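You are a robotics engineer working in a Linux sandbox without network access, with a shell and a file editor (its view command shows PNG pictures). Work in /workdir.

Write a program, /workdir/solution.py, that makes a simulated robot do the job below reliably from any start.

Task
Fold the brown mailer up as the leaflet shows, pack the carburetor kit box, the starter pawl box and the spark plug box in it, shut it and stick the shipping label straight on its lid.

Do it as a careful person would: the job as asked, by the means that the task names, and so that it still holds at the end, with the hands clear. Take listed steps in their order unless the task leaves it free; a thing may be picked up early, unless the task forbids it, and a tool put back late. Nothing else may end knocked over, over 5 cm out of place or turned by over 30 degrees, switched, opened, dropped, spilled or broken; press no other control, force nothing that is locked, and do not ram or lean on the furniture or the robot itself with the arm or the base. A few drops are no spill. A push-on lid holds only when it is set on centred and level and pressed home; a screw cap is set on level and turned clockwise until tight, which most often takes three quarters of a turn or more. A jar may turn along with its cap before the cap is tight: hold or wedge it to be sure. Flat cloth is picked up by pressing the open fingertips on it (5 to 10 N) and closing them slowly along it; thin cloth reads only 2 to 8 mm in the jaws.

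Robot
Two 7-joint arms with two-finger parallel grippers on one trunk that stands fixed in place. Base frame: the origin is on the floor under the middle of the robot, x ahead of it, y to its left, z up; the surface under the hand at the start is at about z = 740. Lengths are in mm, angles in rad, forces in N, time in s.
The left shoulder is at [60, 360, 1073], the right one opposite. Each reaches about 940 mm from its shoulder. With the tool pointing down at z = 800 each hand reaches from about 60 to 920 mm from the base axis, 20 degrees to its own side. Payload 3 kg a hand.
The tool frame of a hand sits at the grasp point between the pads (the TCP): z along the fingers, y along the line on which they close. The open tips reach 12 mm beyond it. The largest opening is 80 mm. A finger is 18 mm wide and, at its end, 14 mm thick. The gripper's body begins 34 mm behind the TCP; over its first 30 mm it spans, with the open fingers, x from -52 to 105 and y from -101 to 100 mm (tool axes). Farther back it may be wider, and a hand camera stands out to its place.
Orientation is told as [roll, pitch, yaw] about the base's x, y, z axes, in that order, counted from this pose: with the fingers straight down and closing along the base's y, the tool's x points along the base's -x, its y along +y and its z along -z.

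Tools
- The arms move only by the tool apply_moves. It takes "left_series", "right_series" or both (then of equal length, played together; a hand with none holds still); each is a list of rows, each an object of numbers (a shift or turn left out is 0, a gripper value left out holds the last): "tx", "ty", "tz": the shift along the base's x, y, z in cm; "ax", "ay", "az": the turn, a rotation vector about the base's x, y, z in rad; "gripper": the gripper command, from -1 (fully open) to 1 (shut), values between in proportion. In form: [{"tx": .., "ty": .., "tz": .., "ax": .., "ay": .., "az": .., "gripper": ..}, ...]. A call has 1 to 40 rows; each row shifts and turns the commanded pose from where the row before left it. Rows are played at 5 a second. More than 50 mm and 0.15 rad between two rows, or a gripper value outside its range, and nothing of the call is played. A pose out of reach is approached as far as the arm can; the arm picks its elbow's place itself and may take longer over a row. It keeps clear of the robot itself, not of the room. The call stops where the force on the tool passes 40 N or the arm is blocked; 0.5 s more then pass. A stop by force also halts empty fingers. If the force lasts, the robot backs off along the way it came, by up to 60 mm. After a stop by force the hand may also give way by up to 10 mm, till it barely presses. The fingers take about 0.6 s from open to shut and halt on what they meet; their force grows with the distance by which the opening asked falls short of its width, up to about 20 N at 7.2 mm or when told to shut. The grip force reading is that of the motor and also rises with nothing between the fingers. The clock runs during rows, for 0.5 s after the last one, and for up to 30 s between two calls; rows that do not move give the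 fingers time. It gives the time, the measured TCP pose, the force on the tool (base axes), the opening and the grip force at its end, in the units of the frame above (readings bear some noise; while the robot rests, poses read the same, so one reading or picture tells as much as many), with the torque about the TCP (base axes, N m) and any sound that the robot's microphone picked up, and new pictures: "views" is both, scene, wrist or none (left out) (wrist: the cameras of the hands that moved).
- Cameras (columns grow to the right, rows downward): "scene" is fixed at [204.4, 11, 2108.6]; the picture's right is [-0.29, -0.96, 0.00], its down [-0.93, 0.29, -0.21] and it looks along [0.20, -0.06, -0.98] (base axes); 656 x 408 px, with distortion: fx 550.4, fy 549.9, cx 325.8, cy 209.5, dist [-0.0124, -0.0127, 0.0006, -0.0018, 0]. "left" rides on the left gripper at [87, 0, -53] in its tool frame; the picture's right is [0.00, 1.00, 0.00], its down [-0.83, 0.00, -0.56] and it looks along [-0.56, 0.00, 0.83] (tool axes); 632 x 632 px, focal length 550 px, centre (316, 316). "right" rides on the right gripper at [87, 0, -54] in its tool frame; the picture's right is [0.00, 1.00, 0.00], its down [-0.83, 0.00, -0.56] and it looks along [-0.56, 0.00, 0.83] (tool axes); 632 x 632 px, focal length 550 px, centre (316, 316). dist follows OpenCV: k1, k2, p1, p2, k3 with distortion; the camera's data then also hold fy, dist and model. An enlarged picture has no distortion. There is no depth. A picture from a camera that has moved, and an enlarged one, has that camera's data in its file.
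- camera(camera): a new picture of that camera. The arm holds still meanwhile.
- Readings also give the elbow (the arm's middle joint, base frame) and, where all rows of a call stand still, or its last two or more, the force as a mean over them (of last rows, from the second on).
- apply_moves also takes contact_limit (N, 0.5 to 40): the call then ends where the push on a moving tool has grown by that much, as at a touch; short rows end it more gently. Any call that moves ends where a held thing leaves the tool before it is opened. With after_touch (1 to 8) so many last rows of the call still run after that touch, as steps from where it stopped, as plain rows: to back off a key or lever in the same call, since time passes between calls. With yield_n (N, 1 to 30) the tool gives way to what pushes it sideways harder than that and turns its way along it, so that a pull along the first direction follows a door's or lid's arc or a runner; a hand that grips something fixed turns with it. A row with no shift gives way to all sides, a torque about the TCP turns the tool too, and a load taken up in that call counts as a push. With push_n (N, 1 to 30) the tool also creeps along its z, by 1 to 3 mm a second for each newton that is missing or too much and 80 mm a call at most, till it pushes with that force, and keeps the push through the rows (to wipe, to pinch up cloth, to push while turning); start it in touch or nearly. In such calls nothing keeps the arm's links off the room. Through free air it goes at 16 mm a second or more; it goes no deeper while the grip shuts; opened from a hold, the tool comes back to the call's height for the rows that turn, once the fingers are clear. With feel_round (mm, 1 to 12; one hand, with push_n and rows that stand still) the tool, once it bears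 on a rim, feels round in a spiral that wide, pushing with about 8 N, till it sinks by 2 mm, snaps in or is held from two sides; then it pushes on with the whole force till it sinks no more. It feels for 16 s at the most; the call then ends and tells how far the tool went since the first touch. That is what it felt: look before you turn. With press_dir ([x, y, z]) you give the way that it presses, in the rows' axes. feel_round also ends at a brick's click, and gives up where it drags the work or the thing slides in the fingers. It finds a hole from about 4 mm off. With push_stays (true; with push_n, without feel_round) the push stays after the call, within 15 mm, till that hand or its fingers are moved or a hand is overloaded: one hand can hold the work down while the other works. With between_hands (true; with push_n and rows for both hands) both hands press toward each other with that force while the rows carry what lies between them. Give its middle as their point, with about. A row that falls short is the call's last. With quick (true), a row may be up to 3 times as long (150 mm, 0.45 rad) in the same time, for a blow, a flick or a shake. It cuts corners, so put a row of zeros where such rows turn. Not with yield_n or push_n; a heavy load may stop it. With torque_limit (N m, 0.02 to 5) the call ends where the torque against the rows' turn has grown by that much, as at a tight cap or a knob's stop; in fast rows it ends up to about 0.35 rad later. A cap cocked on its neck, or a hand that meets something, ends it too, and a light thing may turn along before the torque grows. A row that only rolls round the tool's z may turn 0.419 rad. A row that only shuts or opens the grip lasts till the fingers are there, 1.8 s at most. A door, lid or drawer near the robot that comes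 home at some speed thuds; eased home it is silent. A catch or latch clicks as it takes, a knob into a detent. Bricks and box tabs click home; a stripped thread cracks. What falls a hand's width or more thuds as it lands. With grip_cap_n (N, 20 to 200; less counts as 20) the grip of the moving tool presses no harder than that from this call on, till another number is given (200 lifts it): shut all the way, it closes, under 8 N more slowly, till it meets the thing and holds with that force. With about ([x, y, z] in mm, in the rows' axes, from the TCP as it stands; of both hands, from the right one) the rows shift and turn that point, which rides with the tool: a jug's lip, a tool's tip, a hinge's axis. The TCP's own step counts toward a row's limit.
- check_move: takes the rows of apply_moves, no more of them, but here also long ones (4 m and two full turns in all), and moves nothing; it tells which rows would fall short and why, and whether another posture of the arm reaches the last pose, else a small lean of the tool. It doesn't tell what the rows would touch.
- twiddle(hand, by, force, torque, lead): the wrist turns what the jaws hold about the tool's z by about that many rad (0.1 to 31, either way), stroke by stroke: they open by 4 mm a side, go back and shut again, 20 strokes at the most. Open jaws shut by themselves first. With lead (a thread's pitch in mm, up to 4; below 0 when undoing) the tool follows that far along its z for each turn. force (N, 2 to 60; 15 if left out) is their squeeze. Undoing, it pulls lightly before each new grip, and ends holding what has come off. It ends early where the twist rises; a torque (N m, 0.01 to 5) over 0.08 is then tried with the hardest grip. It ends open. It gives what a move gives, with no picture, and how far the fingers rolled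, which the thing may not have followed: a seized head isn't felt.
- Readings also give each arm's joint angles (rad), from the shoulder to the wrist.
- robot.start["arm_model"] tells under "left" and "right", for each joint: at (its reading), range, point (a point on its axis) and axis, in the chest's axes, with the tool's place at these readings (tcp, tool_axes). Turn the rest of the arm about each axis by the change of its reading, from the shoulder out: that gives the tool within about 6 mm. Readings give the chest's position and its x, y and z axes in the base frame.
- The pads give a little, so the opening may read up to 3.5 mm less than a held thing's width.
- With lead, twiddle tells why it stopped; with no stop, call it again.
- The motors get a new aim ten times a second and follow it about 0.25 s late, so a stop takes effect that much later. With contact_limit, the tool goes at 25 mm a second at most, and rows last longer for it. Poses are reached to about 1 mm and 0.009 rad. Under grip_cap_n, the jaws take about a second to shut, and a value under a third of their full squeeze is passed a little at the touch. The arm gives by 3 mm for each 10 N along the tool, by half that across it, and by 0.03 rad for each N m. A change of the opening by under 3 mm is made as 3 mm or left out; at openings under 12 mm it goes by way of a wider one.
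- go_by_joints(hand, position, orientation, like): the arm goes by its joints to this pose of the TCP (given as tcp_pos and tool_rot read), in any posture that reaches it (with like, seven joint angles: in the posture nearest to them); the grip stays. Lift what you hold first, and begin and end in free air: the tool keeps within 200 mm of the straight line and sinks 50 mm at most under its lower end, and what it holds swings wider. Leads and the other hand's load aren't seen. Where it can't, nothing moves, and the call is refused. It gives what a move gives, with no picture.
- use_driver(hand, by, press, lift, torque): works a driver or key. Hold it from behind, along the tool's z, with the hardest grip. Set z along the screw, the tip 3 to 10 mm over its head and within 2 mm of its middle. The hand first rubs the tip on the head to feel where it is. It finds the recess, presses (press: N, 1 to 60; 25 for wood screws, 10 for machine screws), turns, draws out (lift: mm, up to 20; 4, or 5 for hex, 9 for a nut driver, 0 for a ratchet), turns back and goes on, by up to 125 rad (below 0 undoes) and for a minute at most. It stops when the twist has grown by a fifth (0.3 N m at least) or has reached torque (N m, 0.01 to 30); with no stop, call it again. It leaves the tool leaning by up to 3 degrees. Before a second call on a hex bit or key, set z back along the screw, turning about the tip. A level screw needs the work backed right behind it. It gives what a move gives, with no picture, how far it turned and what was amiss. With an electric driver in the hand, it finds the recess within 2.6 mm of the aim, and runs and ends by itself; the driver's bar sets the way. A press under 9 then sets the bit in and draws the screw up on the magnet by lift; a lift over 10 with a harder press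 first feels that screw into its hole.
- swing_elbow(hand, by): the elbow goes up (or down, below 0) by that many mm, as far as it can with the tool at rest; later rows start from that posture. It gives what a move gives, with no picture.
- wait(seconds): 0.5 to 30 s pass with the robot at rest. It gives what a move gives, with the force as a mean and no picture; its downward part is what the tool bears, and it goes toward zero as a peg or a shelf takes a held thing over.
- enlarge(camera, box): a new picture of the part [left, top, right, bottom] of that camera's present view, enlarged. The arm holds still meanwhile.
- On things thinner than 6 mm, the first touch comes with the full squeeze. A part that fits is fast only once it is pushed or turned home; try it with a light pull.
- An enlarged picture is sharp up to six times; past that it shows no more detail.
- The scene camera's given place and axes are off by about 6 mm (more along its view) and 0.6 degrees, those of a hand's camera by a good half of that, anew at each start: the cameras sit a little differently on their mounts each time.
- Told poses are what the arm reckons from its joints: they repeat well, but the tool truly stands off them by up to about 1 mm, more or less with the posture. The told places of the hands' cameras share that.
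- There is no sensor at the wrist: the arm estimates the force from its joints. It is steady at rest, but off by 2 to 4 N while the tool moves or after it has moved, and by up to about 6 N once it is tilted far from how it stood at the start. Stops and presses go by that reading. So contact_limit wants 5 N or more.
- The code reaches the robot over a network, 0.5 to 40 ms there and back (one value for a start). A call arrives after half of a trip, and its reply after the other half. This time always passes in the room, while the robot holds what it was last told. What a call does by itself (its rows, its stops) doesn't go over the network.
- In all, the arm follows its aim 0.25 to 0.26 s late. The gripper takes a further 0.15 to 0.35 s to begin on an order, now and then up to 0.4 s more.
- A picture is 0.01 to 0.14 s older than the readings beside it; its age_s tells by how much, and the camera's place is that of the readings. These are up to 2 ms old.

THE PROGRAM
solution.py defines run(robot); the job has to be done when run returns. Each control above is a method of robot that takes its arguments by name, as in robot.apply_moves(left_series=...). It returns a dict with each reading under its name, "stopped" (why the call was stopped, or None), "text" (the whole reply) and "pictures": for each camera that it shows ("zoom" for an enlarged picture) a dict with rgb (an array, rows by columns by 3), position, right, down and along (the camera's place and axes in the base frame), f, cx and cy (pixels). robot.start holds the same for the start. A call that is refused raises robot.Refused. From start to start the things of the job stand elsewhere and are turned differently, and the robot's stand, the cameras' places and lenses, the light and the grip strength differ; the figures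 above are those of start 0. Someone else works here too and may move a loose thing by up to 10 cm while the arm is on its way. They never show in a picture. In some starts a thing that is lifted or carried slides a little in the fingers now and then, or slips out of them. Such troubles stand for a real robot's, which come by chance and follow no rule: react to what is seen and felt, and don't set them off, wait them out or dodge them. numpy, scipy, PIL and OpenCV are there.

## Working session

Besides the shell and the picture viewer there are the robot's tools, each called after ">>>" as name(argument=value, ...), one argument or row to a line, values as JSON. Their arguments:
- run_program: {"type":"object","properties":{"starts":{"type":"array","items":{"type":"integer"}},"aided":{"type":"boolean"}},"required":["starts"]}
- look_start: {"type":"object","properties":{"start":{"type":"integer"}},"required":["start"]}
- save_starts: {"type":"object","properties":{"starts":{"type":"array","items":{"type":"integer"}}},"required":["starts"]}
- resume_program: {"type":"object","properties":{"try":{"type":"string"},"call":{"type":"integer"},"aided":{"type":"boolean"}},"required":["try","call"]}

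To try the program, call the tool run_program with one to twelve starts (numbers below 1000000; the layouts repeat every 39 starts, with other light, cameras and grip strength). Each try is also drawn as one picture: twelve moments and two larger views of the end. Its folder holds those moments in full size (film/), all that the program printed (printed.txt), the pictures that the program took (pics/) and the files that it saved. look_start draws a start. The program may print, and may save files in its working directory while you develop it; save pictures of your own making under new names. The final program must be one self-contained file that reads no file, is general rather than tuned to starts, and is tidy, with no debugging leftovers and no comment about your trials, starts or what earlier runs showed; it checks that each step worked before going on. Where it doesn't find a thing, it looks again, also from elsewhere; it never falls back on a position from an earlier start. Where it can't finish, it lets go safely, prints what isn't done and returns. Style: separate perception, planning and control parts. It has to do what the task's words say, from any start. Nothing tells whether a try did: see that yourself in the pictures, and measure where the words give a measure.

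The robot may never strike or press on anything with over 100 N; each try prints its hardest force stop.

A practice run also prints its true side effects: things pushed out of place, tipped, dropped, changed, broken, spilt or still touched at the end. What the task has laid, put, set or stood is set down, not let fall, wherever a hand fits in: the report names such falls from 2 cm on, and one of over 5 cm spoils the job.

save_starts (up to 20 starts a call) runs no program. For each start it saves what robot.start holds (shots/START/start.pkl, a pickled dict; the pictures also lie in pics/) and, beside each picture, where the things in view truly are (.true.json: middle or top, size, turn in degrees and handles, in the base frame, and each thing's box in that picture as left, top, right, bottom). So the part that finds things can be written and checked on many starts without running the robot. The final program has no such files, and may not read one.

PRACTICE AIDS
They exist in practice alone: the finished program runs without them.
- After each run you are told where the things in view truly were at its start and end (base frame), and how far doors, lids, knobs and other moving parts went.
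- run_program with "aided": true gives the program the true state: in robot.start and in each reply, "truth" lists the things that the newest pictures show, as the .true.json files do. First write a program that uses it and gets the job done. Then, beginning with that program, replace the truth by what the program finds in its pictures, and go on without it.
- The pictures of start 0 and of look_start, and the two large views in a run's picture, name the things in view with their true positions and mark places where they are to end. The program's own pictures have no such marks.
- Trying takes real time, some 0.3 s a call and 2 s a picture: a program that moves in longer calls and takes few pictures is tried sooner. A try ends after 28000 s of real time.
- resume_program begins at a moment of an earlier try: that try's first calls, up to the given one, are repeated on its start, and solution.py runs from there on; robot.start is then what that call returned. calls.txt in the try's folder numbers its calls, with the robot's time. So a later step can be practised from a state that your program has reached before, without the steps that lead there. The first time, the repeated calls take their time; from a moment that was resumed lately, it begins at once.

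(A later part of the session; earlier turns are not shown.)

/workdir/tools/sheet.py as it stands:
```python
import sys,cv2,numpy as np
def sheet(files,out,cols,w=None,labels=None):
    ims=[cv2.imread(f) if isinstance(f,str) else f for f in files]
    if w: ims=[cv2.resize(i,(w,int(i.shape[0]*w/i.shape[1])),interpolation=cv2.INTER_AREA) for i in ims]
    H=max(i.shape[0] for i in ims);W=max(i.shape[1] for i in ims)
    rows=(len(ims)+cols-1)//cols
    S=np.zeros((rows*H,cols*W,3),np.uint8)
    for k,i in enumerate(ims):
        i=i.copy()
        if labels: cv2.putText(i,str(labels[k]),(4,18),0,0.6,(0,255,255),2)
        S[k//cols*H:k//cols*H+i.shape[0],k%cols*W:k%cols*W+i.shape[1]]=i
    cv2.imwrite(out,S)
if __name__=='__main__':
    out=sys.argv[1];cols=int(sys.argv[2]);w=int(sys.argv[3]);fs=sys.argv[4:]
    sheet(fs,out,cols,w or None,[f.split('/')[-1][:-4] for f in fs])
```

>>> run_program(
  starts=[13,17,14,27,32,33,4],
  aided=true,
)

```text
start 13: the program ran to its end; ended at 56 s after 20 calls; force stops 0; side effects: po box is still touched; picture: runs/053_start13/film.png
truly, at the start (base frame, mm): brown mailer middle [557.0, -17.0, 741.0], turned -91.0 degrees; carburetor kit box middle [653.0, 317.0, 748.0], turned 100.0 degrees; brown mailer inside top [561.0, -18.0, 743.0], turned -91.0 degrees; starter pawl box middle [776.0, 419.0, 748.0], turned -11.0 degrees; spark plug box middle [541.0, 386.0, 751.0], turned 116.0 degrees; shipping label middle [652.0, -371.0, 815.0], turned -95.0 degrees; brown mailer right outer wall middle [556.0, -148.0, 741.0], turned to 0.0 degrees (shut 90.0, open 0.0); brown mailer right wall top middle [555.0, -184.0, 741.0], turned to 0.0 degrees (shut 90.0, open 0.0); brown mailer right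 front ear middle [463.0, -139.0, 741.0], turned to -0.0 degrees (shut 90.0, open 0.0); brown mailer right inner wall middle [555.0, -220.0, 741.0], turned to 0.0 degrees (shut 90.0, open 0.0); brown mailer right back ear middle [649.0, -141.0, 741.0], turned to 0.0 degrees (shut 90.0, open 0.0); brown mailer front wall middle [464.0, -16.0, 741.0], turned to 0.0 degrees (shut 90.0, open 0.0); brown mailer left inner wall middle [560.0, 185.0, 741.0], turned to 0.0 degrees (shut 90.0, open 0.0); brown mailer back wall middle [652.0, -19.0, 741.0], turned to -0.0 degrees (shut 90.0, open 0.0); brown mailer left wall top middle [559.0, 149.0, 741.0], turned to 0.0 degrees (shut 90.0, open 0.0); brown mailer left front ear middle [466.0, 106.0, 741.0], turned to -0.0 degrees (shut 90.0, open 0.0)
truly, at the end (base frame, mm): brown mailer middle [562.0, -18.0, 741.0], turned -91.0 degrees; carburetor kit box middle [653.0, 317.0, 748.0], turned 100.0 degrees; brown mailer inside top [566.0, -18.0, 743.0], turned -91.0 degrees; starter pawl box middle [776.0, 419.0, 748.0], turned -11.0 degrees; spark plug box middle [541.0, 386.0, 751.0], turned 116.0 degrees; shipping label middle [652.0, -371.0, 815.0], turned -95.0 degrees; brown mailer front wall middle [498.0, -17.0, 774.0], turned to 86.4 degrees (shut 90.0, open 0.0); brown mailer back wall middle [656.0, -20.0, 741.0], turned to 0.0 degrees (shut 90.0, open 0.0); brown mailer left front ear middle [495.0, 105.0, 772.0], turned to -11.4 degrees (shut 90.0, open 0.0); brown mailer left back ear middle [656.0, 103.0, 742.0], turned to 0.0 degrees (shut 90.0, open 0.0); brown mailer left outer wall middle [564.0, 113.0, 741.0], turned to 0.0 degrees (shut 90.0, open 0.0); brown mailer left wall top middle [564.0,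 149.0, 742.0], turned to 0.0 degrees (shut 90.0, open 0.0); brown mailer lid middle [748.0, -21.0, 741.0], turned to -0.0 degrees (shut 90.0, open 0.0); brown mailer right front ear middle [491.0, -139.0, 772.0], turned to -11.4 degrees (shut 90.0, open 0.0); brown mailer right outer wall middle [560.0, -149.0, 741.0], turned to 0.0 degrees (shut 90.0, open 0.0); brown mailer left lid wing middle [750.0, 90.0, 742.0], turned to 0.0 degrees (shut 90.0, open 0.0)
truly, parts that move: brown mailer right outer wall turns from 90 (shut) to 0 (open) degrees: 0 at the start, 0 to 0 on the way, 0 at the end; brown mailer right wall top turns from 90 (shut) to 0 (open) degrees: 0 at the start, 0 to 0 on the way, 0 at the end; brown mailer right front ear turns from 90 (shut) to 0 (open) degrees: -0 at the start, -28 to -0 on the way, -11.4 at the end; brown mailer right inner wall turns from 90 (shut) to 0 (open) degrees: 0 at the start, 0 to 0 on the way, 0 at the end; brown mailer right back ear turns from 90 (shut) to 0 (open) degrees: 0 at the start, 0 to 0 on the way, 0 at the end; brown mailer front wall turns from 90 (shut) to 0 (open) degrees: 0 at the start, 0 to 147.2 on the way, 86.4 at the end; brown mailer left inner wall turns from 90 (shut) to 0 (open) degrees: 0 at the start, 0 to 0 on the way, 0 at the end; brown mailer back wall turns from 90 (shut) to 0 (open) degrees: -0 at the start, -0 to 0.2 on the way, 0 at the end
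hold [-5.2 -4.7 17.7] [-2.3 -0.4 19.5]
#14 under: front=10 | [560.0, -18.0, 742.0] -91.0 t0 lF=[-2.9 -3.7 -2.7]
#15 150: Lfe=-8 Rfe=-8 front=140 | [562.0, -18.0, 741.0] -91.0 t0 lF=[ 1.4 -7.7 12.8]
#17 rest: Lfe=-1 Rfe=-1 front=82 | [562.0, -18.0, 741.0] -91.0 t0 lF=[-3.5  1.  -1.1]
#18 again 1: Lfe=-17 Rfe=-17 front=144 | [562.0, -18.0, 741.0] -91.0 t0 lF=[  4.4 -10.1  19.1]
#20 rest: Rfe=-11 front=86 | [562.0, -18.0, 741.0] -91.0 t0 lF=[-1.6  0.3  0.5]

start 17: the program ran to its end; ended at 72 s after 21 calls; force stops 0; side effects: po box is still touched; picture: runs/053_start17/film.png
truly, at the start (base frame, mm): brown mailer middle [450.0, 6.0, 741.0], turned -80.0 degrees; carburetor kit box middle [663.0, 330.0, 748.0], turned 49.0 degrees; brown mailer inside top [454.0, 7.0, 743.0], turned -80.0 degrees; starter pawl box middle [462.0, 294.0, 748.0], turned -96.0 degrees; spark plug box middle [602.0, 218.0, 751.0], turned 174.0 degrees; shipping label middle [591.0, -351.0, 815.0], turned -88.0 degrees; label feeder middle [624.0, -350.0, 777.0], turned -88.0 degrees; brown mailer right lid wing middle [654.0, -71.0, 741.0], turned to 0.0 degrees (shut 90.0, open 0.0); brown mailer right back ear middle [562.0, -99.0, 741.0], turned to 0.0 degrees (shut 90.0, open 0.0); brown mailer right inner wall middle [485.0, -193.0, 741.0], turned to 0.0 degrees (shut 90.0, open 0.0); brown mailer right wall top middle [479.0, -158.0, 741.0], turned to 0.0 degrees (shut 90.0, open 0.0); brown mailer left inner wall middle [415.0, 205.0, 741.0], turned to 0.0 degrees (shut 90.0, open 0.0); brown mailer left back ear middle [520.0, 143.0, 741.0], turned to 0.0 degrees (shut 90.0, open 0.0); brown mailer right outer wall middle [473.0, -123.0, 741.0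], turned to 0.0 degrees (shut 90.0, open 0.0); brown mailer left wall top middle [421.0, 170.0, 741.0], turned to 0.0 degrees (shut 90.0, open 0.0); brown mailer left lid wing middle [615.0, 148.0, 741.0], turned to 0.0 degrees (shut 90.0, open 0.0)
truly, at the end (base frame, mm): brown mailer middle [453.0, 6.0, 741.0], turned -80.0 degrees; carburetor kit box middle [663.0, 330.0, 748.0], turned 49.0 degrees; brown mailer inside top [457.0, 7.0, 743.0], turned -80.0 degrees; starter pawl box middle [462.0, 294.0, 748.0], turned -96.0 degrees; spark plug box middle [602.0, 218.0, 751.0], turned 174.0 degrees; shipping label middle [591.0, -351.0, 815.0], turned -88.0 degrees; brown mailer front wall middle [390.0, -5.0, 774.0], turned to 85.3 degrees (shut 90.0, open 0.0); brown mailer back wall middle [546.0, 23.0, 741.0], turned to 0.0 degrees (shut 90.0, open 0.0); brown mailer left front ear middle [365.0, 115.0, 772.0], turned to -7.5 degrees (shut 90.0, open 0.0); brown mailer left outer wall middle [430.0, 135.0, 741.0], turned to 0.0 degrees (shut 90.0, open 0.0); brown mailer left back ear middle [523.0, 143.0, 742.0], turned to 0.0 degrees (shut 90.0, open 0.0); brown mailer left wall top middle [424.0, 171.0, 742.0], turned to 0.0 degrees (shut 90.0, open 0.0); brown mailer lid middle [636.0, 39.0, 741.0], turned to -0.0 degrees (shut 90.0, open 0.0); brown mailer right front ear middle [407.0, -126.0, 772.0], turned to -7.5 degrees (shut 90.0, open 0.0); brown mailer right back ear middle [565.0, -98.0, 742.0], turned to 0.0 degrees (shut 90.0, open 0.0); brown mailer right outer wall middle [475.0, -123.0, 742.0], turned to 0.0 degrees (shut 90.0, open 0.0)
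truly, parts that move: brown mailer right lid wing turns from 90 (shut) to 0 (open) degrees: 0 at the start, 0 to 0 on the way, 0 at the end; brown mailer right back ear turns from 90 (shut) to 0 (open) degrees: 0 at the start, 0 to 0 on the way, 0 at the end; brown mailer right inner wall turns from 90 (shut) to 0 (open) degrees: 0 at the start, 0 to 0 on the way, 0 at the end; brown mailer right wall top turns from 90 (shut) to 0 (open) degrees: 0 at the start, 0 to 0 on the way, 0 at the end; brown mailer left inner wall turns from 90 (shut) to 0 (open) degrees: 0 at the start, 0 to 0 on the way, -0 at the end; brown mailer left back ear turns from 90 (shut) to 0 (open) degrees: 0 at the start, 0 to 0 on the way, 0 at the end; brown mailer right outer wall turns from 90 (shut) to 0 (open) degrees: 0 at the start, 0 to 0.2 on the way, 0 at the end; brown mailer left wall top turns from 90 (shut) to 0 (open) degrees: 0 at the start, 0 to 0 on the way, 0 at the end
hold [-6.1 -3.9 17.3] [-3.  -0.1 17.6]
#15 under: back=1 front=12 | [452.0, 6.0, 742.0] -80.0 t1 lF=[ 2.1 -5.9 -0.9]
#16 150: Lfe=-9 Rfe=-9 front=140 | [453.0, 6.0, 741.0] -80.0 t0 lF=[ 4.6 -6.2 14.2]
#18 rest: Lfe=-4 Rfe=-4 front=83 | [453.0, 6.0, 741.0] -80.0 t0 lF=[ 2.4  2.6 -0.2]
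#19 again 0: Lfe=-13 Rfe=-13 front=141 | [453.0, 6.0, 741.0] -80.0 t0 lF=[ 4.9 -6.  11.8]
#21 rest: Lfe=-8 Rfe=-8 front=85 | [453.0, 6.0, 741.0] -80.0 t0 lF=[2.6 1.8 0.2]

start 14: the program ran to its end; ended at 71 s after 20 calls; force stops 0; side effects: po box is still touched; picture: runs/053_start14/film.png
truly, at the start (base frame, mm): brown mailer middle [474.0, -78.0, 741.0], turned -84.0 degrees; carburetor kit box middle [547.0, 418.0, 748.0], turned 133.0 degrees; brown mailer inside top [478.0, -78.0, 743.0], turned -84.0 degrees; starter pawl box middle [354.0, 226.0, 748.0], turned -28.0 degrees; spark plug box middle [547.0, 274.0, 751.0], turned -97.0 degrees; shipping label middle [474.0, -442.0, 815.0], turned -66.0 degrees; brown mailer right back ear middle [579.0, -190.0, 741.0], turned to 0.0 degrees (shut 90.0, open 0.0); brown mailer right lid wing middle [672.0, -169.0, 741.0], turned to 0.0 degrees (shut 90.0, open 0.0); brown mailer back wall middle [568.0, -68.0, 741.0], turned to -0.0 degrees (shut 90.0, open 0.0); brown mailer lid middle [660.0, -59.0, 741.0], turned to -0.0 degrees (shut 90.0, open 0.0); brown mailer right outer wall middle [488.0, -208.0, 741.0], turned to 0.0 degrees (shut 90.0, open 0.0); brown mailer right wall top middle [491.0, -244.0, 741.0], turned to 0.0 degrees (shut 90.0, open 0.0); brown mailer right inner wall middle [495.0, -279.0, 741.0], turned to 0.0 degrees (shut 90.0, open 0.0); brown mailer left inner wall middle [454.0, 123.0, 741.0], turned to 0.0 degrees (shut 90.0, open 0.0); brown mailer tuck flap middle [748.0, -50.0, 741.0], turned to -0.0 degrees (shut 90.0, open 0.0); brown mailer left wall top middle [457.0, 88.0, 741.0], turned to 0.0 degrees (shut 90.0, open 0.0)
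truly, at the end (base frame, mm): brown mailer middle [475.0, -78.0, 741.0], turned -84.0 degrees; carburetor kit box middle [547.0, 418.0, 748.0], turned 133.0 degrees; brown mailer inside top [479.0, -78.0, 743.0], turned -84.0 degrees; spark plug box middle [547.0, 274.0, 751.0], turned -97.0 degrees; shipping label middle [474.0, -442.0, 815.0], turned -66.0 degrees; brown mailer back wall middle [568.0, -69.0, 741.0], turned to 0.0 degrees (shut 90.0, open 0.0); brown mailer front wall middle [381.0, -88.0, 742.0], turned to -0.0 degrees (shut 90.0, open 0.0); brown mailer left front ear middle [370.0, 34.0, 742.0], turned to 0.0 degrees (shut 90.0, open 0.0); brown mailer left back ear middle [555.0, 53.0, 742.0], turned to 0.0 degrees (shut 90.0, open 0.0); brown mailer left outer wall middle [462.0, 52.0, 742.0], turned to 0.0 degrees (shut 90.0, open 0.0); brown mailer left wall top middle [458.0, 88.0, 742.0], turned to -0.0 degrees (shut 90.0, open 0.0); brown mailer lid middle [660.0, -59.0, 741.0], turned to -0.0 degrees (shut 90.0, open 0.0); brown mailer right outer wall middle [488.0, -208.0, 742.0], turned to 0.0 degrees (shut 90.0, open 0.0); brown mailer right front ear middle [395.0, -209.0, 742.0], turned to 0.0 degrees (shut 90.0, open 0.0); brown mailer left lid wing middle [650.0, 51.0, 742.0], turned to 0.0 degrees (shut 90.0, open 0.0); brown mailer left inner wall middle [454.0, 123.0, 742.0], turned to -0.0 degrees (shut 90.0, open 0.0)
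truly, parts that move: brown mailer right back ear turns from 90 (shut) to 0 (open) degrees: 0 at the start, 0 to 0 on the way, 0 at the end; brown mailer right lid wing turns from 90 (shut) to 0 (open) degrees: 0 at the start, 0 to 0 on the way, 0 at the end; brown mailer back wall turns from 90 (shut) to 0 (open) degrees: -0 at the start, -0 to -0 on the way, 0 at the end; brown mailer lid turns from 90 (shut) to 0 (open) degrees: -0 at the start, -0 to -0 on the way, -0 at the end; brown mailer right outer wall turns from 90 (shut) to 0 (open) degrees: 0 at the start, 0 to 0 on the way, 0 at the end; brown mailer right wall top turns from 90 (shut) to 0 (open) degrees: 0 at the start, 0 to 0 on the way, 0 at the end; brown mailer right inner wall turns from 90 (shut) to 0 (open) degrees: 0 at the start, 0 to 0 on the way, 0 at the end; brown mailer left inner wall turns from 90 (shut) to 0 (open) degrees: 0 at the start, 0 to 0 on the way, -0 at the end
hold [-6.7 -4.3 18.6] [ 1.9  1.7 17.5]
#14 under:  | [475.0, -78.0, 741.0] -84.0 t0 lF=[-1.  -0.5  0.3]
#15 150:  | [475.0, -78.0, 741.0] -84.0 t0 lF=[-0.5  1.   0. ]
#17 rest:  | [475.0, -78.0, 741.0] -84.0 t0 lF=[ 0.3  0.7 -1.7]
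#18 again 0:  | [475.0, -78.0, 741.0] -84.0 t0 lF=[ 0.1 -0.3 -0.4]
#20 rest:  | [475.0, -78.0, 741.0] -84.0 t0 lF=[0.6 1.5 0.2]

start 27: the program ran to its end; ended at 56 s after 21 calls; force stops 0; side effects: po box is still touched; picture: runs/053_start27/film.png
truly, at the start (base frame, mm): brown mailer middle [517.0, 25.0, 741.0], turned -79.0 degrees; carburetor kit box middle [511.0, 428.0, 748.0], turned -155.0 degrees; brown mailer inside top [521.0, 26.0, 743.0], turned -79.0 degrees; starter pawl box middle [645.0, 450.0, 748.0], turned -67.0 degrees; spark plug box middle [540.0, 308.0, 751.0], turned -6.0 degrees; shipping label middle [605.0, -290.0, 815.0], turned -98.0 degrees; brown mailer right wall top middle [549.0, -139.0, 741.0], turned to 0.0 degrees (shut 90.0, open 0.0); brown mailer right inner wall middle [556.0, -173.0, 741.0], turned to 0.0 degrees (shut 90.0, open 0.0); brown mailer right outer wall middle [542.0, -104.0, 741.0], turned to 0.0 degrees (shut 90.0, open 0.0); brown mailer right back ear middle [632.0, -77.0, 741.0], turned to 0.0 degrees (shut 90.0, open 0.0); brown mailer right front ear middle [450.0, -113.0, 741.0], turned to -0.0 degrees (shut 90.0, open 0.0); label feeder middle [638.0, -295.0, 777.0], turned -98.0 degrees; brown mailer back wall middle [609.0, 43.0, 741.0], turned to -0.0 degrees (shut 90.0, open 0.0); brown mailer right lid wing middle [722.0, -48.0, 741.0], turned to 0.0 degrees (shut 90.0, open 0.0); brown mailer front wall middle [425.0, 7.0, 741.0], turned to 0.0 degrees (shut 90.0, open 0.0); brown mailer left inner wall middle [477.0, 223.0, 741.0], turned to 0.0 degrees (shut 90.0, open 0.0)
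truly, at the end (base frame, mm): brown mailer middle [518.0, 25.0, 741.0], turned -79.0 degrees; carburetor kit box middle [511.0, 428.0, 748.0], turned -155.0 degrees; brown mailer inside top [522.0, 26.0, 743.0], turned -79.0 degrees; starter pawl box middle [645.0, 450.0, 748.0], turned -67.0 degrees; spark plug box middle [540.0, 308.0, 751.0], turned -6.0 degrees; shipping label middle [605.0, -290.0, 815.0], turned -98.0 degrees; brown mailer back wall middle [611.0, 43.0, 741.0], turned to 0.0 degrees (shut 90.0, open 0.0); brown mailer front wall middle [426.0, 7.0, 742.0], turned to 0.5 degrees (shut 90.0, open 0.0); brown mailer left front ear middle [404.0, 128.0, 742.0], turned to -0.0 degrees (shut 90.0, open 0.0); brown mailer left back ear middle [586.0, 163.0, 742.0], turned to 0.0 degrees (shut 90.0, open 0.0); brown mailer left outer wall middle [493.0, 154.0, 741.0], turned to 0.0 degrees (shut 90.0, open 0.0); brown mailer left wall top middle [487.0, 189.0, 742.0], turned to 0.0 degrees (shut 90.0, open 0.0); brown mailer lid middle [701.0, 61.0, 741.0], turned to -0.0 degrees (shut 90.0, open 0.0); brown mailer right outer wall middle [543.0, -103.0, 742.0], turned to 0.0 degrees (shut 90.0, open 0.0); brown mailer right front ear middle [451.0, -113.0, 742.0], turned to -0.0 degrees (shut 90.0, open 0.0); brown mailer left lid wing middle [681.0, 170.0, 742.0], turned to 0.0 degrees (shut 90.0, open 0.0)
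truly, parts that move: brown mailer right wall top turns from 90 (shut) to 0 (open) degrees: 0 at the start, 0 to 0 on the way, 0 at the end; brown mailer right inner wall turns from 90 (shut) to 0 (open) degrees: 0 at the start, 0 to 0 on the way, 0 at the end; brown mailer right outer wall turns from 90 (shut) to 0 (open) degrees: 0 at the start, 0 to 0 on the way, 0 at the end; brown mailer right back ear turns from 90 (shut) to 0 (open) degrees: 0 at the start, 0 to 0 on the way, 0 at the end; brown mailer right front ear turns from 90 (shut) to 0 (open) degrees: -0 at the start, -0 to -0 on the way, -0 at the end; brown mailer back wall turns from 90 (shut) to 0 (open) degrees: -0 at the start, -0 to -0 on the way, 0 at the end; brown mailer right lid wing turns from 90 (shut) to 0 (open) degrees: 0 at the start, 0 to 0 on the way, 0 at the end; brown mailer front wall turns from 90 (shut) to 0 (open) degrees: 0 at the start, 0 to 0.5 on the way, 0.5 at the end
hold [-4.6 -1.6 17.8] [-2.7 -1.  17.3]
#15 under: front=0 | [518.0, 25.0, 741.0] -79.0 t0 lF=[ 0.2 -0.2 -1. ]
#16 150: front=0 | [518.0, 25.0, 741.0] -79.0 t0 lF=[-1.8 -0.2  1.2]
#18 rest: front=0 | [518.0, 25.0, 741.0] -79.0 t0 lF=[-1.6  0.8 -0.2]
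#19 again 1: front=0 | [518.0, 25.0, 741.0] -79.0 t0 lF=[-3.  -0.5 -1. ]
#21 rest: front=0 | [518.0, 25.0, 741.0] -79.0 t0 lF=[-2.5  0.4 -0.9]

start 32: the program ran to its end; ended at 74 s after 22 calls; force stops 0; side effects: po box is still touched; picture: runs/053_start32/film.png
truly, at the start (base frame, mm): brown mailer middle [478.0, -109.0, 741.0], turned -91.0 degrees; carburetor kit box middle [755.0, 308.0, 748.0], turned 87.0 degrees; brown mailer inside top [482.0, -109.0, 743.0], turned -91.0 degrees; starter pawl box middle [594.0, 364.0, 748.0], turned 164.0 degrees; spark plug box middle [504.0, 284.0, 751.0], turned 21.0 degrees; shipping label middle [465.0, -416.0, 815.0], turned -90.0 degrees; brown mailer left inner wall middle [481.0, 93.0, 741.0], turned to 0.0 degrees (shut 90.0, open 0.0); brown mailer back wall middle [572.0, -110.0, 741.0], turned to -0.0 degrees (shut 90.0, open 0.0); brown mailer left wall top middle [480.0, 58.0, 741.0], turned to 0.0 degrees (shut 90.0, open 0.0); brown mailer right back ear middle [569.0, -232.0, 741.0], turned to 0.0 degrees (shut 90.0, open 0.0); brown mailer right outer wall middle [476.0, -240.0, 741.0], turned to 0.0 degrees (shut 90.0, open 0.0); brown mailer lid middle [664.0, -111.0, 741.0], turned to -0.0 degrees (shut 90.0, open 0.0); brown mailer left back ear middle [572.0, 12.0, 741.0], turned to 0.0 degrees (shut 90.0, open 0.0); brown mailer left outer wall middle [480.0, 22.0, 741.0], turned to 0.0 degrees (shut 90.0, open 0.0); brown mailer right lid wing middle [664.0, -223.0, 741.0], turned to 0.0 degrees (shut 90.0, open 0.0); brown mailer right wall top middle [476.0, -276.0, 741.0], turned to 0.0 degrees (shut 90.0, open 0.0)
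truly, at the end (base frame, mm): brown mailer middle [482.0, -109.0, 741.0], turned -91.0 degrees; carburetor kit box middle [755.0, 308.0, 748.0], turned 87.0 degrees; brown mailer inside top [486.0, -109.0, 743.0], turned -91.0 degrees; starter pawl box middle [594.0, 364.0, 748.0], turned 164.0 degrees; spark plug box middle [504.0, 284.0, 751.0], turned 21.0 degrees; shipping label middle [465.0, -416.0, 815.0], turned -90.0 degrees; brown mailer front wall middle [418.0, -107.0, 774.0], turned to 84.9 degrees (shut 90.0, open 0.0); brown mailer back wall middle [576.0, -110.0, 741.0], turned to 0.0 degrees (shut 90.0, open 0.0); brown mailer left front ear middle [417.0, 15.0, 772.0], turned to -5.6 degrees (shut 90.0, open 0.0); brown mailer left back ear middle [577.0, 12.0, 742.0], turned to 0.0 degrees (shut 90.0, open 0.0); brown mailer left outer wall middle [484.0, 22.0, 741.0], turned to 0.0 degrees (shut 90.0, open 0.0); brown mailer lid middle [668.0, -112.0, 741.0], turned to -0.0 degrees (shut 90.0, open 0.0); brown mailer right front ear middle [413.0, -230.0, 772.0], turned to -5.6 degrees (shut 90.0, open 0.0); brown mailer right outer wall middle [480.0, -240.0, 742.0], turned to 0.0 degrees (shut 90.0, open 0.0); brown mailer left lid wing middle [671.0, -1.0, 742.0], turned to 0.0 degrees (shut 90.0, open 0.0); brown mailer left inner wall middle [485.0, 94.0, 742.0], turned to -0.0 degrees (shut 90.0, open 0.0)
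truly, parts that move: brown mailer left inner wall turns from 90 (shut) to 0 (open) degrees: 0 at the start, 0 to 0 on the way, -0 at the end; brown mailer back wall turns from 90 (shut) to 0 (open) degrees: -0 at the start, -0 to 1.1 on the way, 0 at the end; brown mailer left wall top turns from 90 (shut) to 0 (open) degrees: 0 at the start, 0 to 0 on the way, 0 at the end; brown mailer right back ear turns from 90 (shut) to 0 (open) degrees: 0 at the start, 0 to 0 on the way, 0 at the end; brown mailer right outer wall turns from 90 (shut) to 0 (open) degrees: 0 at the start, 0 to 0.2 on the way, 0 at the end; brown mailer lid turns from 90 (shut) to 0 (open) degrees: -0 at the start, -0 to -0 on the way, -0 at the end; brown mailer left back ear turns from 90 (shut) to 0 (open) degrees: 0 at the start, 0 to 0 on the way, 0 at the end; brown mailer left outer wall turns from 90 (shut) to 0 (open) degrees: 0 at the start, 0 to 0.2 on the way, 0 at the end
hold [-3.9 -0.7 16.5] [-1.5 -0.3 17.9]
#16 under: back=1 front=11 | [481.0, -109.0, 743.0] -91.0 t1 lF=[ 2.5 -7.5 -0.4]
#17 150: Lfe=-7 Rfe=-7 front=139 | [482.0, -109.0, 741.0] -91.0 t0 lF=[ 3.2 -6.4  9. ]
#19 rest: Lfe=-1 Rfe=-1 front=82 | [482.0, -109.0, 741.0] -91.0 t0 lF=[-0.2  2.5  0.2]
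#20 again 0: Lfe=-9 Rfe=-9 front=140 | [482.0, -109.0, 741.0] -91.0 t0 lF=[ 4.3 -5.1  9.3]
#22 rest: Lfe=-6 Rfe=-6 front=85 | [482.0, -109.0, 741.0] -91.0 t0 lF=[-0.2  1.9  0. ]

start 33: the program ran to its end; ended at 0 s after 1 calls; force stops 0; side effects: none; picture: runs/053_start33/film.png
truly, at the start (base frame, mm): brown mailer middle [414.0, 19.0, 741.0], turned -86.0 degrees; carburetor kit box middle [529.0, 443.0, 748.0], turned 151.0 degrees; brown mailer inside top [418.0, 19.0, 743.0], turned -86.0 degrees; starter pawl box middle [678.0, 344.0, 748.0], turned 5.0 degrees; spark plug box middle [537.0, 279.0, 751.0], turned 146.0 degrees; shipping label middle [610.0, -288.0, 815.0], turned -103.0 degrees; label feeder middle [642.0, -296.0, 777.0], turned -103.0 degrees; brown mailer left inner wall middle [401.0, 221.0, 741.0], turned to 0.0 degrees (shut 90.0, open 0.0); brown mailer right lid wing middle [607.0, -80.0, 741.0], turned to 0.0 degrees (shut 90.0, open 0.0); brown mailer left wall top middle [403.0, 185.0, 741.0], turned to 0.0 degrees (shut 90.0, open 0.0); brown mailer left back ear middle [498.0, 147.0, 741.0], turned to 0.0 degrees (shut 90.0, open 0.0); brown mailer right back ear middle [514.0, -97.0, 741.0], turned to 0.0 degrees (shut 90.0, open 0.0); brown mailer left outer wall middle [405.0, 150.0, 741.0], turned to 0.0 degrees (shut 90.0, open 0.0); brown mailer left lid wing middle [593.0, 142.0, 741.0], turned to 0.0 degrees (shut 90.0, open 0.0); brown mailer right inner wall middle [426.0, -183.0, 741.0], turned to 0.0 degrees (shut 90.0, open 0.0); brown mailer lid middle [600.0, 31.0, 741.0], turned to -0.0 degrees (shut 90.0, open 0.0)
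truly, at the end (base frame, mm): brown mailer middle [414.0, 19.0, 741.0], turned -86.0 degrees; carburetor kit box middle [529.0, 443.0, 748.0], turned 151.0 degrees; brown mailer inside top [418.0, 19.0, 743.0], turned -86.0 degrees; starter pawl box middle [678.0, 344.0, 748.0], turned 5.0 degrees; spark plug box middle [537.0, 279.0, 751.0], turned 146.0 degrees; shipping label middle [610.0, -288.0, 815.0], turned -103.0 degrees; label feeder middle [642.0, -296.0, 777.0], turned -103.0 degrees; brown mailer left inner wall middle [401.0, 221.0, 741.0], turned to 0.0 degrees (shut 90.0, open 0.0); brown mailer right lid wing middle [607.0, -80.0, 741.0], turned to 0.0 degrees (shut 90.0, open 0.0); brown mailer left wall top middle [403.0, 185.0, 741.0], turned to 0.0 degrees (shut 90.0, open 0.0); brown mailer left back ear middle [498.0, 147.0, 741.0], turned to 0.0 degrees (shut 90.0, open 0.0); brown mailer right back ear middle [514.0, -97.0, 741.0], turned to 0.0 degrees (shut 90.0, open 0.0); brown mailer left outer wall middle [405.0, 150.0, 741.0], turned to 0.0 degrees (shut 90.0, open 0.0); brown mailer left lid wing middle [593.0, 142.0, 741.0], turned to 0.0 degrees (shut 90.0, open 0.0); brown mailer right inner wall middle [426.0, -183.0, 741.0], turned to 0.0 degrees (shut 90.0, open 0.0); brown mailer lid middle [600.0, 31.0, 741.0], turned to -0.0 degrees (shut 90.0, open 0.0)
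truly, parts that move: brown mailer left inner wall turns from 90 (shut) to 0 (open) degrees: 0 at the start, 0 to 0 on the way, 0 at the end; brown mailer right lid wing turns from 90 (shut) to 0 (open) degrees: 0 at the start, 0 to 0 on the way, 0 at the end; brown mailer left wall top turns from 90 (shut) to 0 (open) degrees: 0 at the start, 0 to 0 on the way, 0 at the end; brown mailer left back ear turns from 90 (shut) to 0 (open) degrees: 0 at the start, 0 to 0 on the way, 0 at the end; brown mailer right back ear turns from 90 (shut) to 0 (open) degrees: 0 at the start, 0 to 0 on the way, 0 at the end; brown mailer left outer wall turns from 90 (shut) to 0 (open) degrees: 0 at the start, 0 to 0 on the way, 0 at the end; brown mailer left lid wing turns from 90 (shut) to 0 (open) degrees: 0 at the start, 0 to 0 on the way, 0 at the end; brown mailer right inner wall turns from 90 (shut) to 0 (open) degrees: 0 at the start, 0 to 0 on the way, 0 at the end
~~~~~^^^^^^^^^^^^^^^^^^^^^^^^^^^^^^^^^^^^^^
  File "solution.py", line 243, in begin
    b.joints(h,P,q);b.go(h,P)
    ~~~~~~~~^^^^^^^
  File "solution.py", line 118, in joints
    s.note(s.r.go_by_joints(hand=h,position=P.p.tolist(),orientation=Rot.from_matrix(P.R@R0).as_euler('xyz').tolist(),like=like.tolist()));s.n+=1
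           ~~~~~~~~~~~~~~~~^^^^^^^^^^^^^^^^^^^^^^^^^^^^^^^^^^^^^^^^^^^^^^^^^^^^^^^^^^^^^^^^^^^^^^^^^^^^^^^^^^^^^^^^^^^^^^^^^^^^^^^^^^^^^^
           ~~~~~~~~~~~~^^
Refused: it found no way there; nothing moved
 Error

start 4: the program ran to its end; ended at 49 s after 18 calls; force stops 0; side effects: po box is still touched; picture: runs/053_start4/film.png
truly, at the start (base frame, mm): brown mailer middle [527.0, -19.0, 741.0], turned -82.0 degrees; carburetor kit box middle [735.0, 322.0, 748.0], turned 6.0 degrees; brown mailer inside top [531.0, -18.0, 743.0], turned -82.0 degrees; starter pawl box middle [795.0, 413.0, 748.0], turned 101.0 degrees; spark plug box middle [610.0, 330.0, 751.0], turned 49.0 degrees; shipping label middle [649.0, -320.0, 815.0], turned -79.0 degrees; brown mailer right back ear middle [635.0, -128.0, 741.0], turned to 0.0 degrees (shut 90.0, open 0.0); brown mailer right outer wall middle [544.0, -149.0, 741.0], turned to 0.0 degrees (shut 90.0, open 0.0); brown mailer right wall top middle [549.0, -184.0, 741.0], turned to 0.0 degrees (shut 90.0, open 0.0); brown mailer right lid wing middle [727.0, -105.0, 741.0], turned to 0.0 degrees (shut 90.0, open 0.0); brown mailer back wall middle [620.0, -7.0, 741.0], turned to -0.0 degrees (shut 90.0, open 0.0); brown mailer right inner wall middle [553.0, -219.0, 741.0], turned to 0.0 degrees (shut 90.0, open 0.0); label feeder middle [681.0, -314.0, 777.0], turned -79.0 degrees; brown mailer lid middle [711.0, 6.0, 741.0], turned to -0.0 degrees (shut 90.0, open 0.0); brown mailer right front ear middle [451.0, -152.0, 741.0], turned to -0.0 degrees (shut 90.0, open 0.0); brown mailer front wall middle [434.0, -31.0, 741.0], turned to 0.0 degrees (shut 90.0, open 0.0)
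truly, at the end (base frame, mm): brown mailer middle [528.0, -18.0, 741.0], turned -83.0 degrees; carburetor kit box middle [735.0, 322.0, 748.0], turned 6.0 degrees; brown mailer inside top [532.0, -18.0, 743.0], turned -83.0 degrees; starter pawl box middle [795.0, 413.0, 748.0], turned 101.0 degrees; spark plug box middle [610.0, 330.0, 751.0], turned 49.0 degrees; shipping label middle [649.0, -320.0, 815.0], turned -79.0 degrees; brown mailer back wall middle [622.0, -6.0, 741.0], turned to 0.0 degrees (shut 90.0, open 0.0); brown mailer front wall middle [435.0, -30.0, 742.0], turned to 0.1 degrees (shut 90.0, open 0.0); brown mailer left front ear middle [421.0, 92.0, 742.0], turned to 0.0 degrees (shut 90.0, open 0.0); brown mailer left back ear middle [605.0, 115.0, 742.0], turned to 0.0 degrees (shut 90.0, open 0.0); brown mailer left outer wall middle [512.0, 112.0, 742.0], turned to 0.0 degrees (shut 90.0, open 0.0); brown mailer left wall top middle [507.0, 147.0, 742.0], turned to -0.0 degrees (shut 90.0, open 0.0); brown mailer lid middle [713.0, 5.0, 741.0], turned to -0.0 degrees (shut 90.0, open 0.0); brown mailer right outer wall middle [545.0, -148.0, 742.0], turned to 0.0 degrees (shut 90.0, open 0.0); brown mailer right front ear middle [452.0, -151.0, 742.0], turned to 0.0 degrees (shut 90.0, open 0.0); brown mailer left lid wing middle [700.0, 116.0, 742.0], turned to 0.0 degrees (shut 90.0, open 0.0)
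truly, parts that move: brown mailer right back ear turns from 90 (shut) to 0 (open) degrees: 0 at the start, 0 to 0 on the way, 0 at the end; brown mailer right outer wall turns from 90 (shut) to 0 (open) degrees: 0 at the start, 0 to 0 on the way, 0 at the end; brown mailer right wall top turns from 90 (shut) to 0 (open) degrees: 0 at the start, 0 to 0 on the way, 0 at the end; brown mailer right lid wing turns from 90 (shut) to 0 (open) degrees: 0 at the start, 0 to 0 on the way, 0 at the end; brown mailer back wall turns from 90 (shut) to 0 (open) degrees: -0 at the start, -0 to -0 on the way, 0 at the end; brown mailer right inner wall turns from 90 (shut) to 0 (open) degrees: 0 at the start, 0 to 0 on the way, 0 at the end; brown mailer lid turns from 90 (shut) to 0 (open) degrees: -0 at the start, -0 to -0 on the way, -0 at the end; brown mailer right front ear turns from 90 (shut) to 0 (open) degrees: -0 at the start, -0 to -0 on the way, 0 at the end
hold [-6.2 -3.  18.9] [-1.3  0.7 16.7]
#12 under:  | [527.0, -18.0, 741.0] -82.0 t0 lF=[ -0.7 -18.2 -21. ]
#13 150:  | [528.0, -18.0, 741.0] -83.0 t0 lF=[ 0.6 -1.   1.4]
#15 rest:  | [528.0, -18.0, 741.0] -83.0 t0 lF=[0.9 1.  0.1]
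#16 again 1:  | [528.0, -18.0, 741.0] -83.0 t0 lF=[ 0.1 -1.2  0.3]
#18 rest:  | [528.0, -18.0, 741.0] -83.0 t0 lF=[0.6 2.  0.5]
```

```bash
cd /workdir; for d in $(ls -d runs/053*); do echo $(basename $d) $(stat -c %y $d/first.pkl $d/last.pkl 2>/dev/null| cut -c12-19) $(tail -1 $d/calls.txt 2>/dev/null| cut -d' ' -f1,2); done
```

```text
053_start13 00:49:09 00:56:24 20 55.6
053_start14 00:50:10 00:58:30 20 71.5
053_start17 00:50:17 00:59:31 21 71.6
053_start27 00:50:16 00:56:43 21 55.7
053_start32 00:49:13 00:58:51 22 73.6
053_start33 00:49:14 00:49:16
053_start4 00:49:16 00:54:54 18 49.1
```

```bash
cd /workdir && for s in 14 27 13 4; do f=$(ls runs/053_start$s/pics/*_left.png | grep -v 000_ | head -1); cp $f v/s$s.png; cp shots/$s/pics/000_scene.png v/t$s.png; done; python3 tools/sheet.py v/a.png 4 400 v/s14.png v/s27.png v/s13.png v/s4.png v/t14.png v/t27.png v/t13.png v/t4.png
```

```text
(no output)
```

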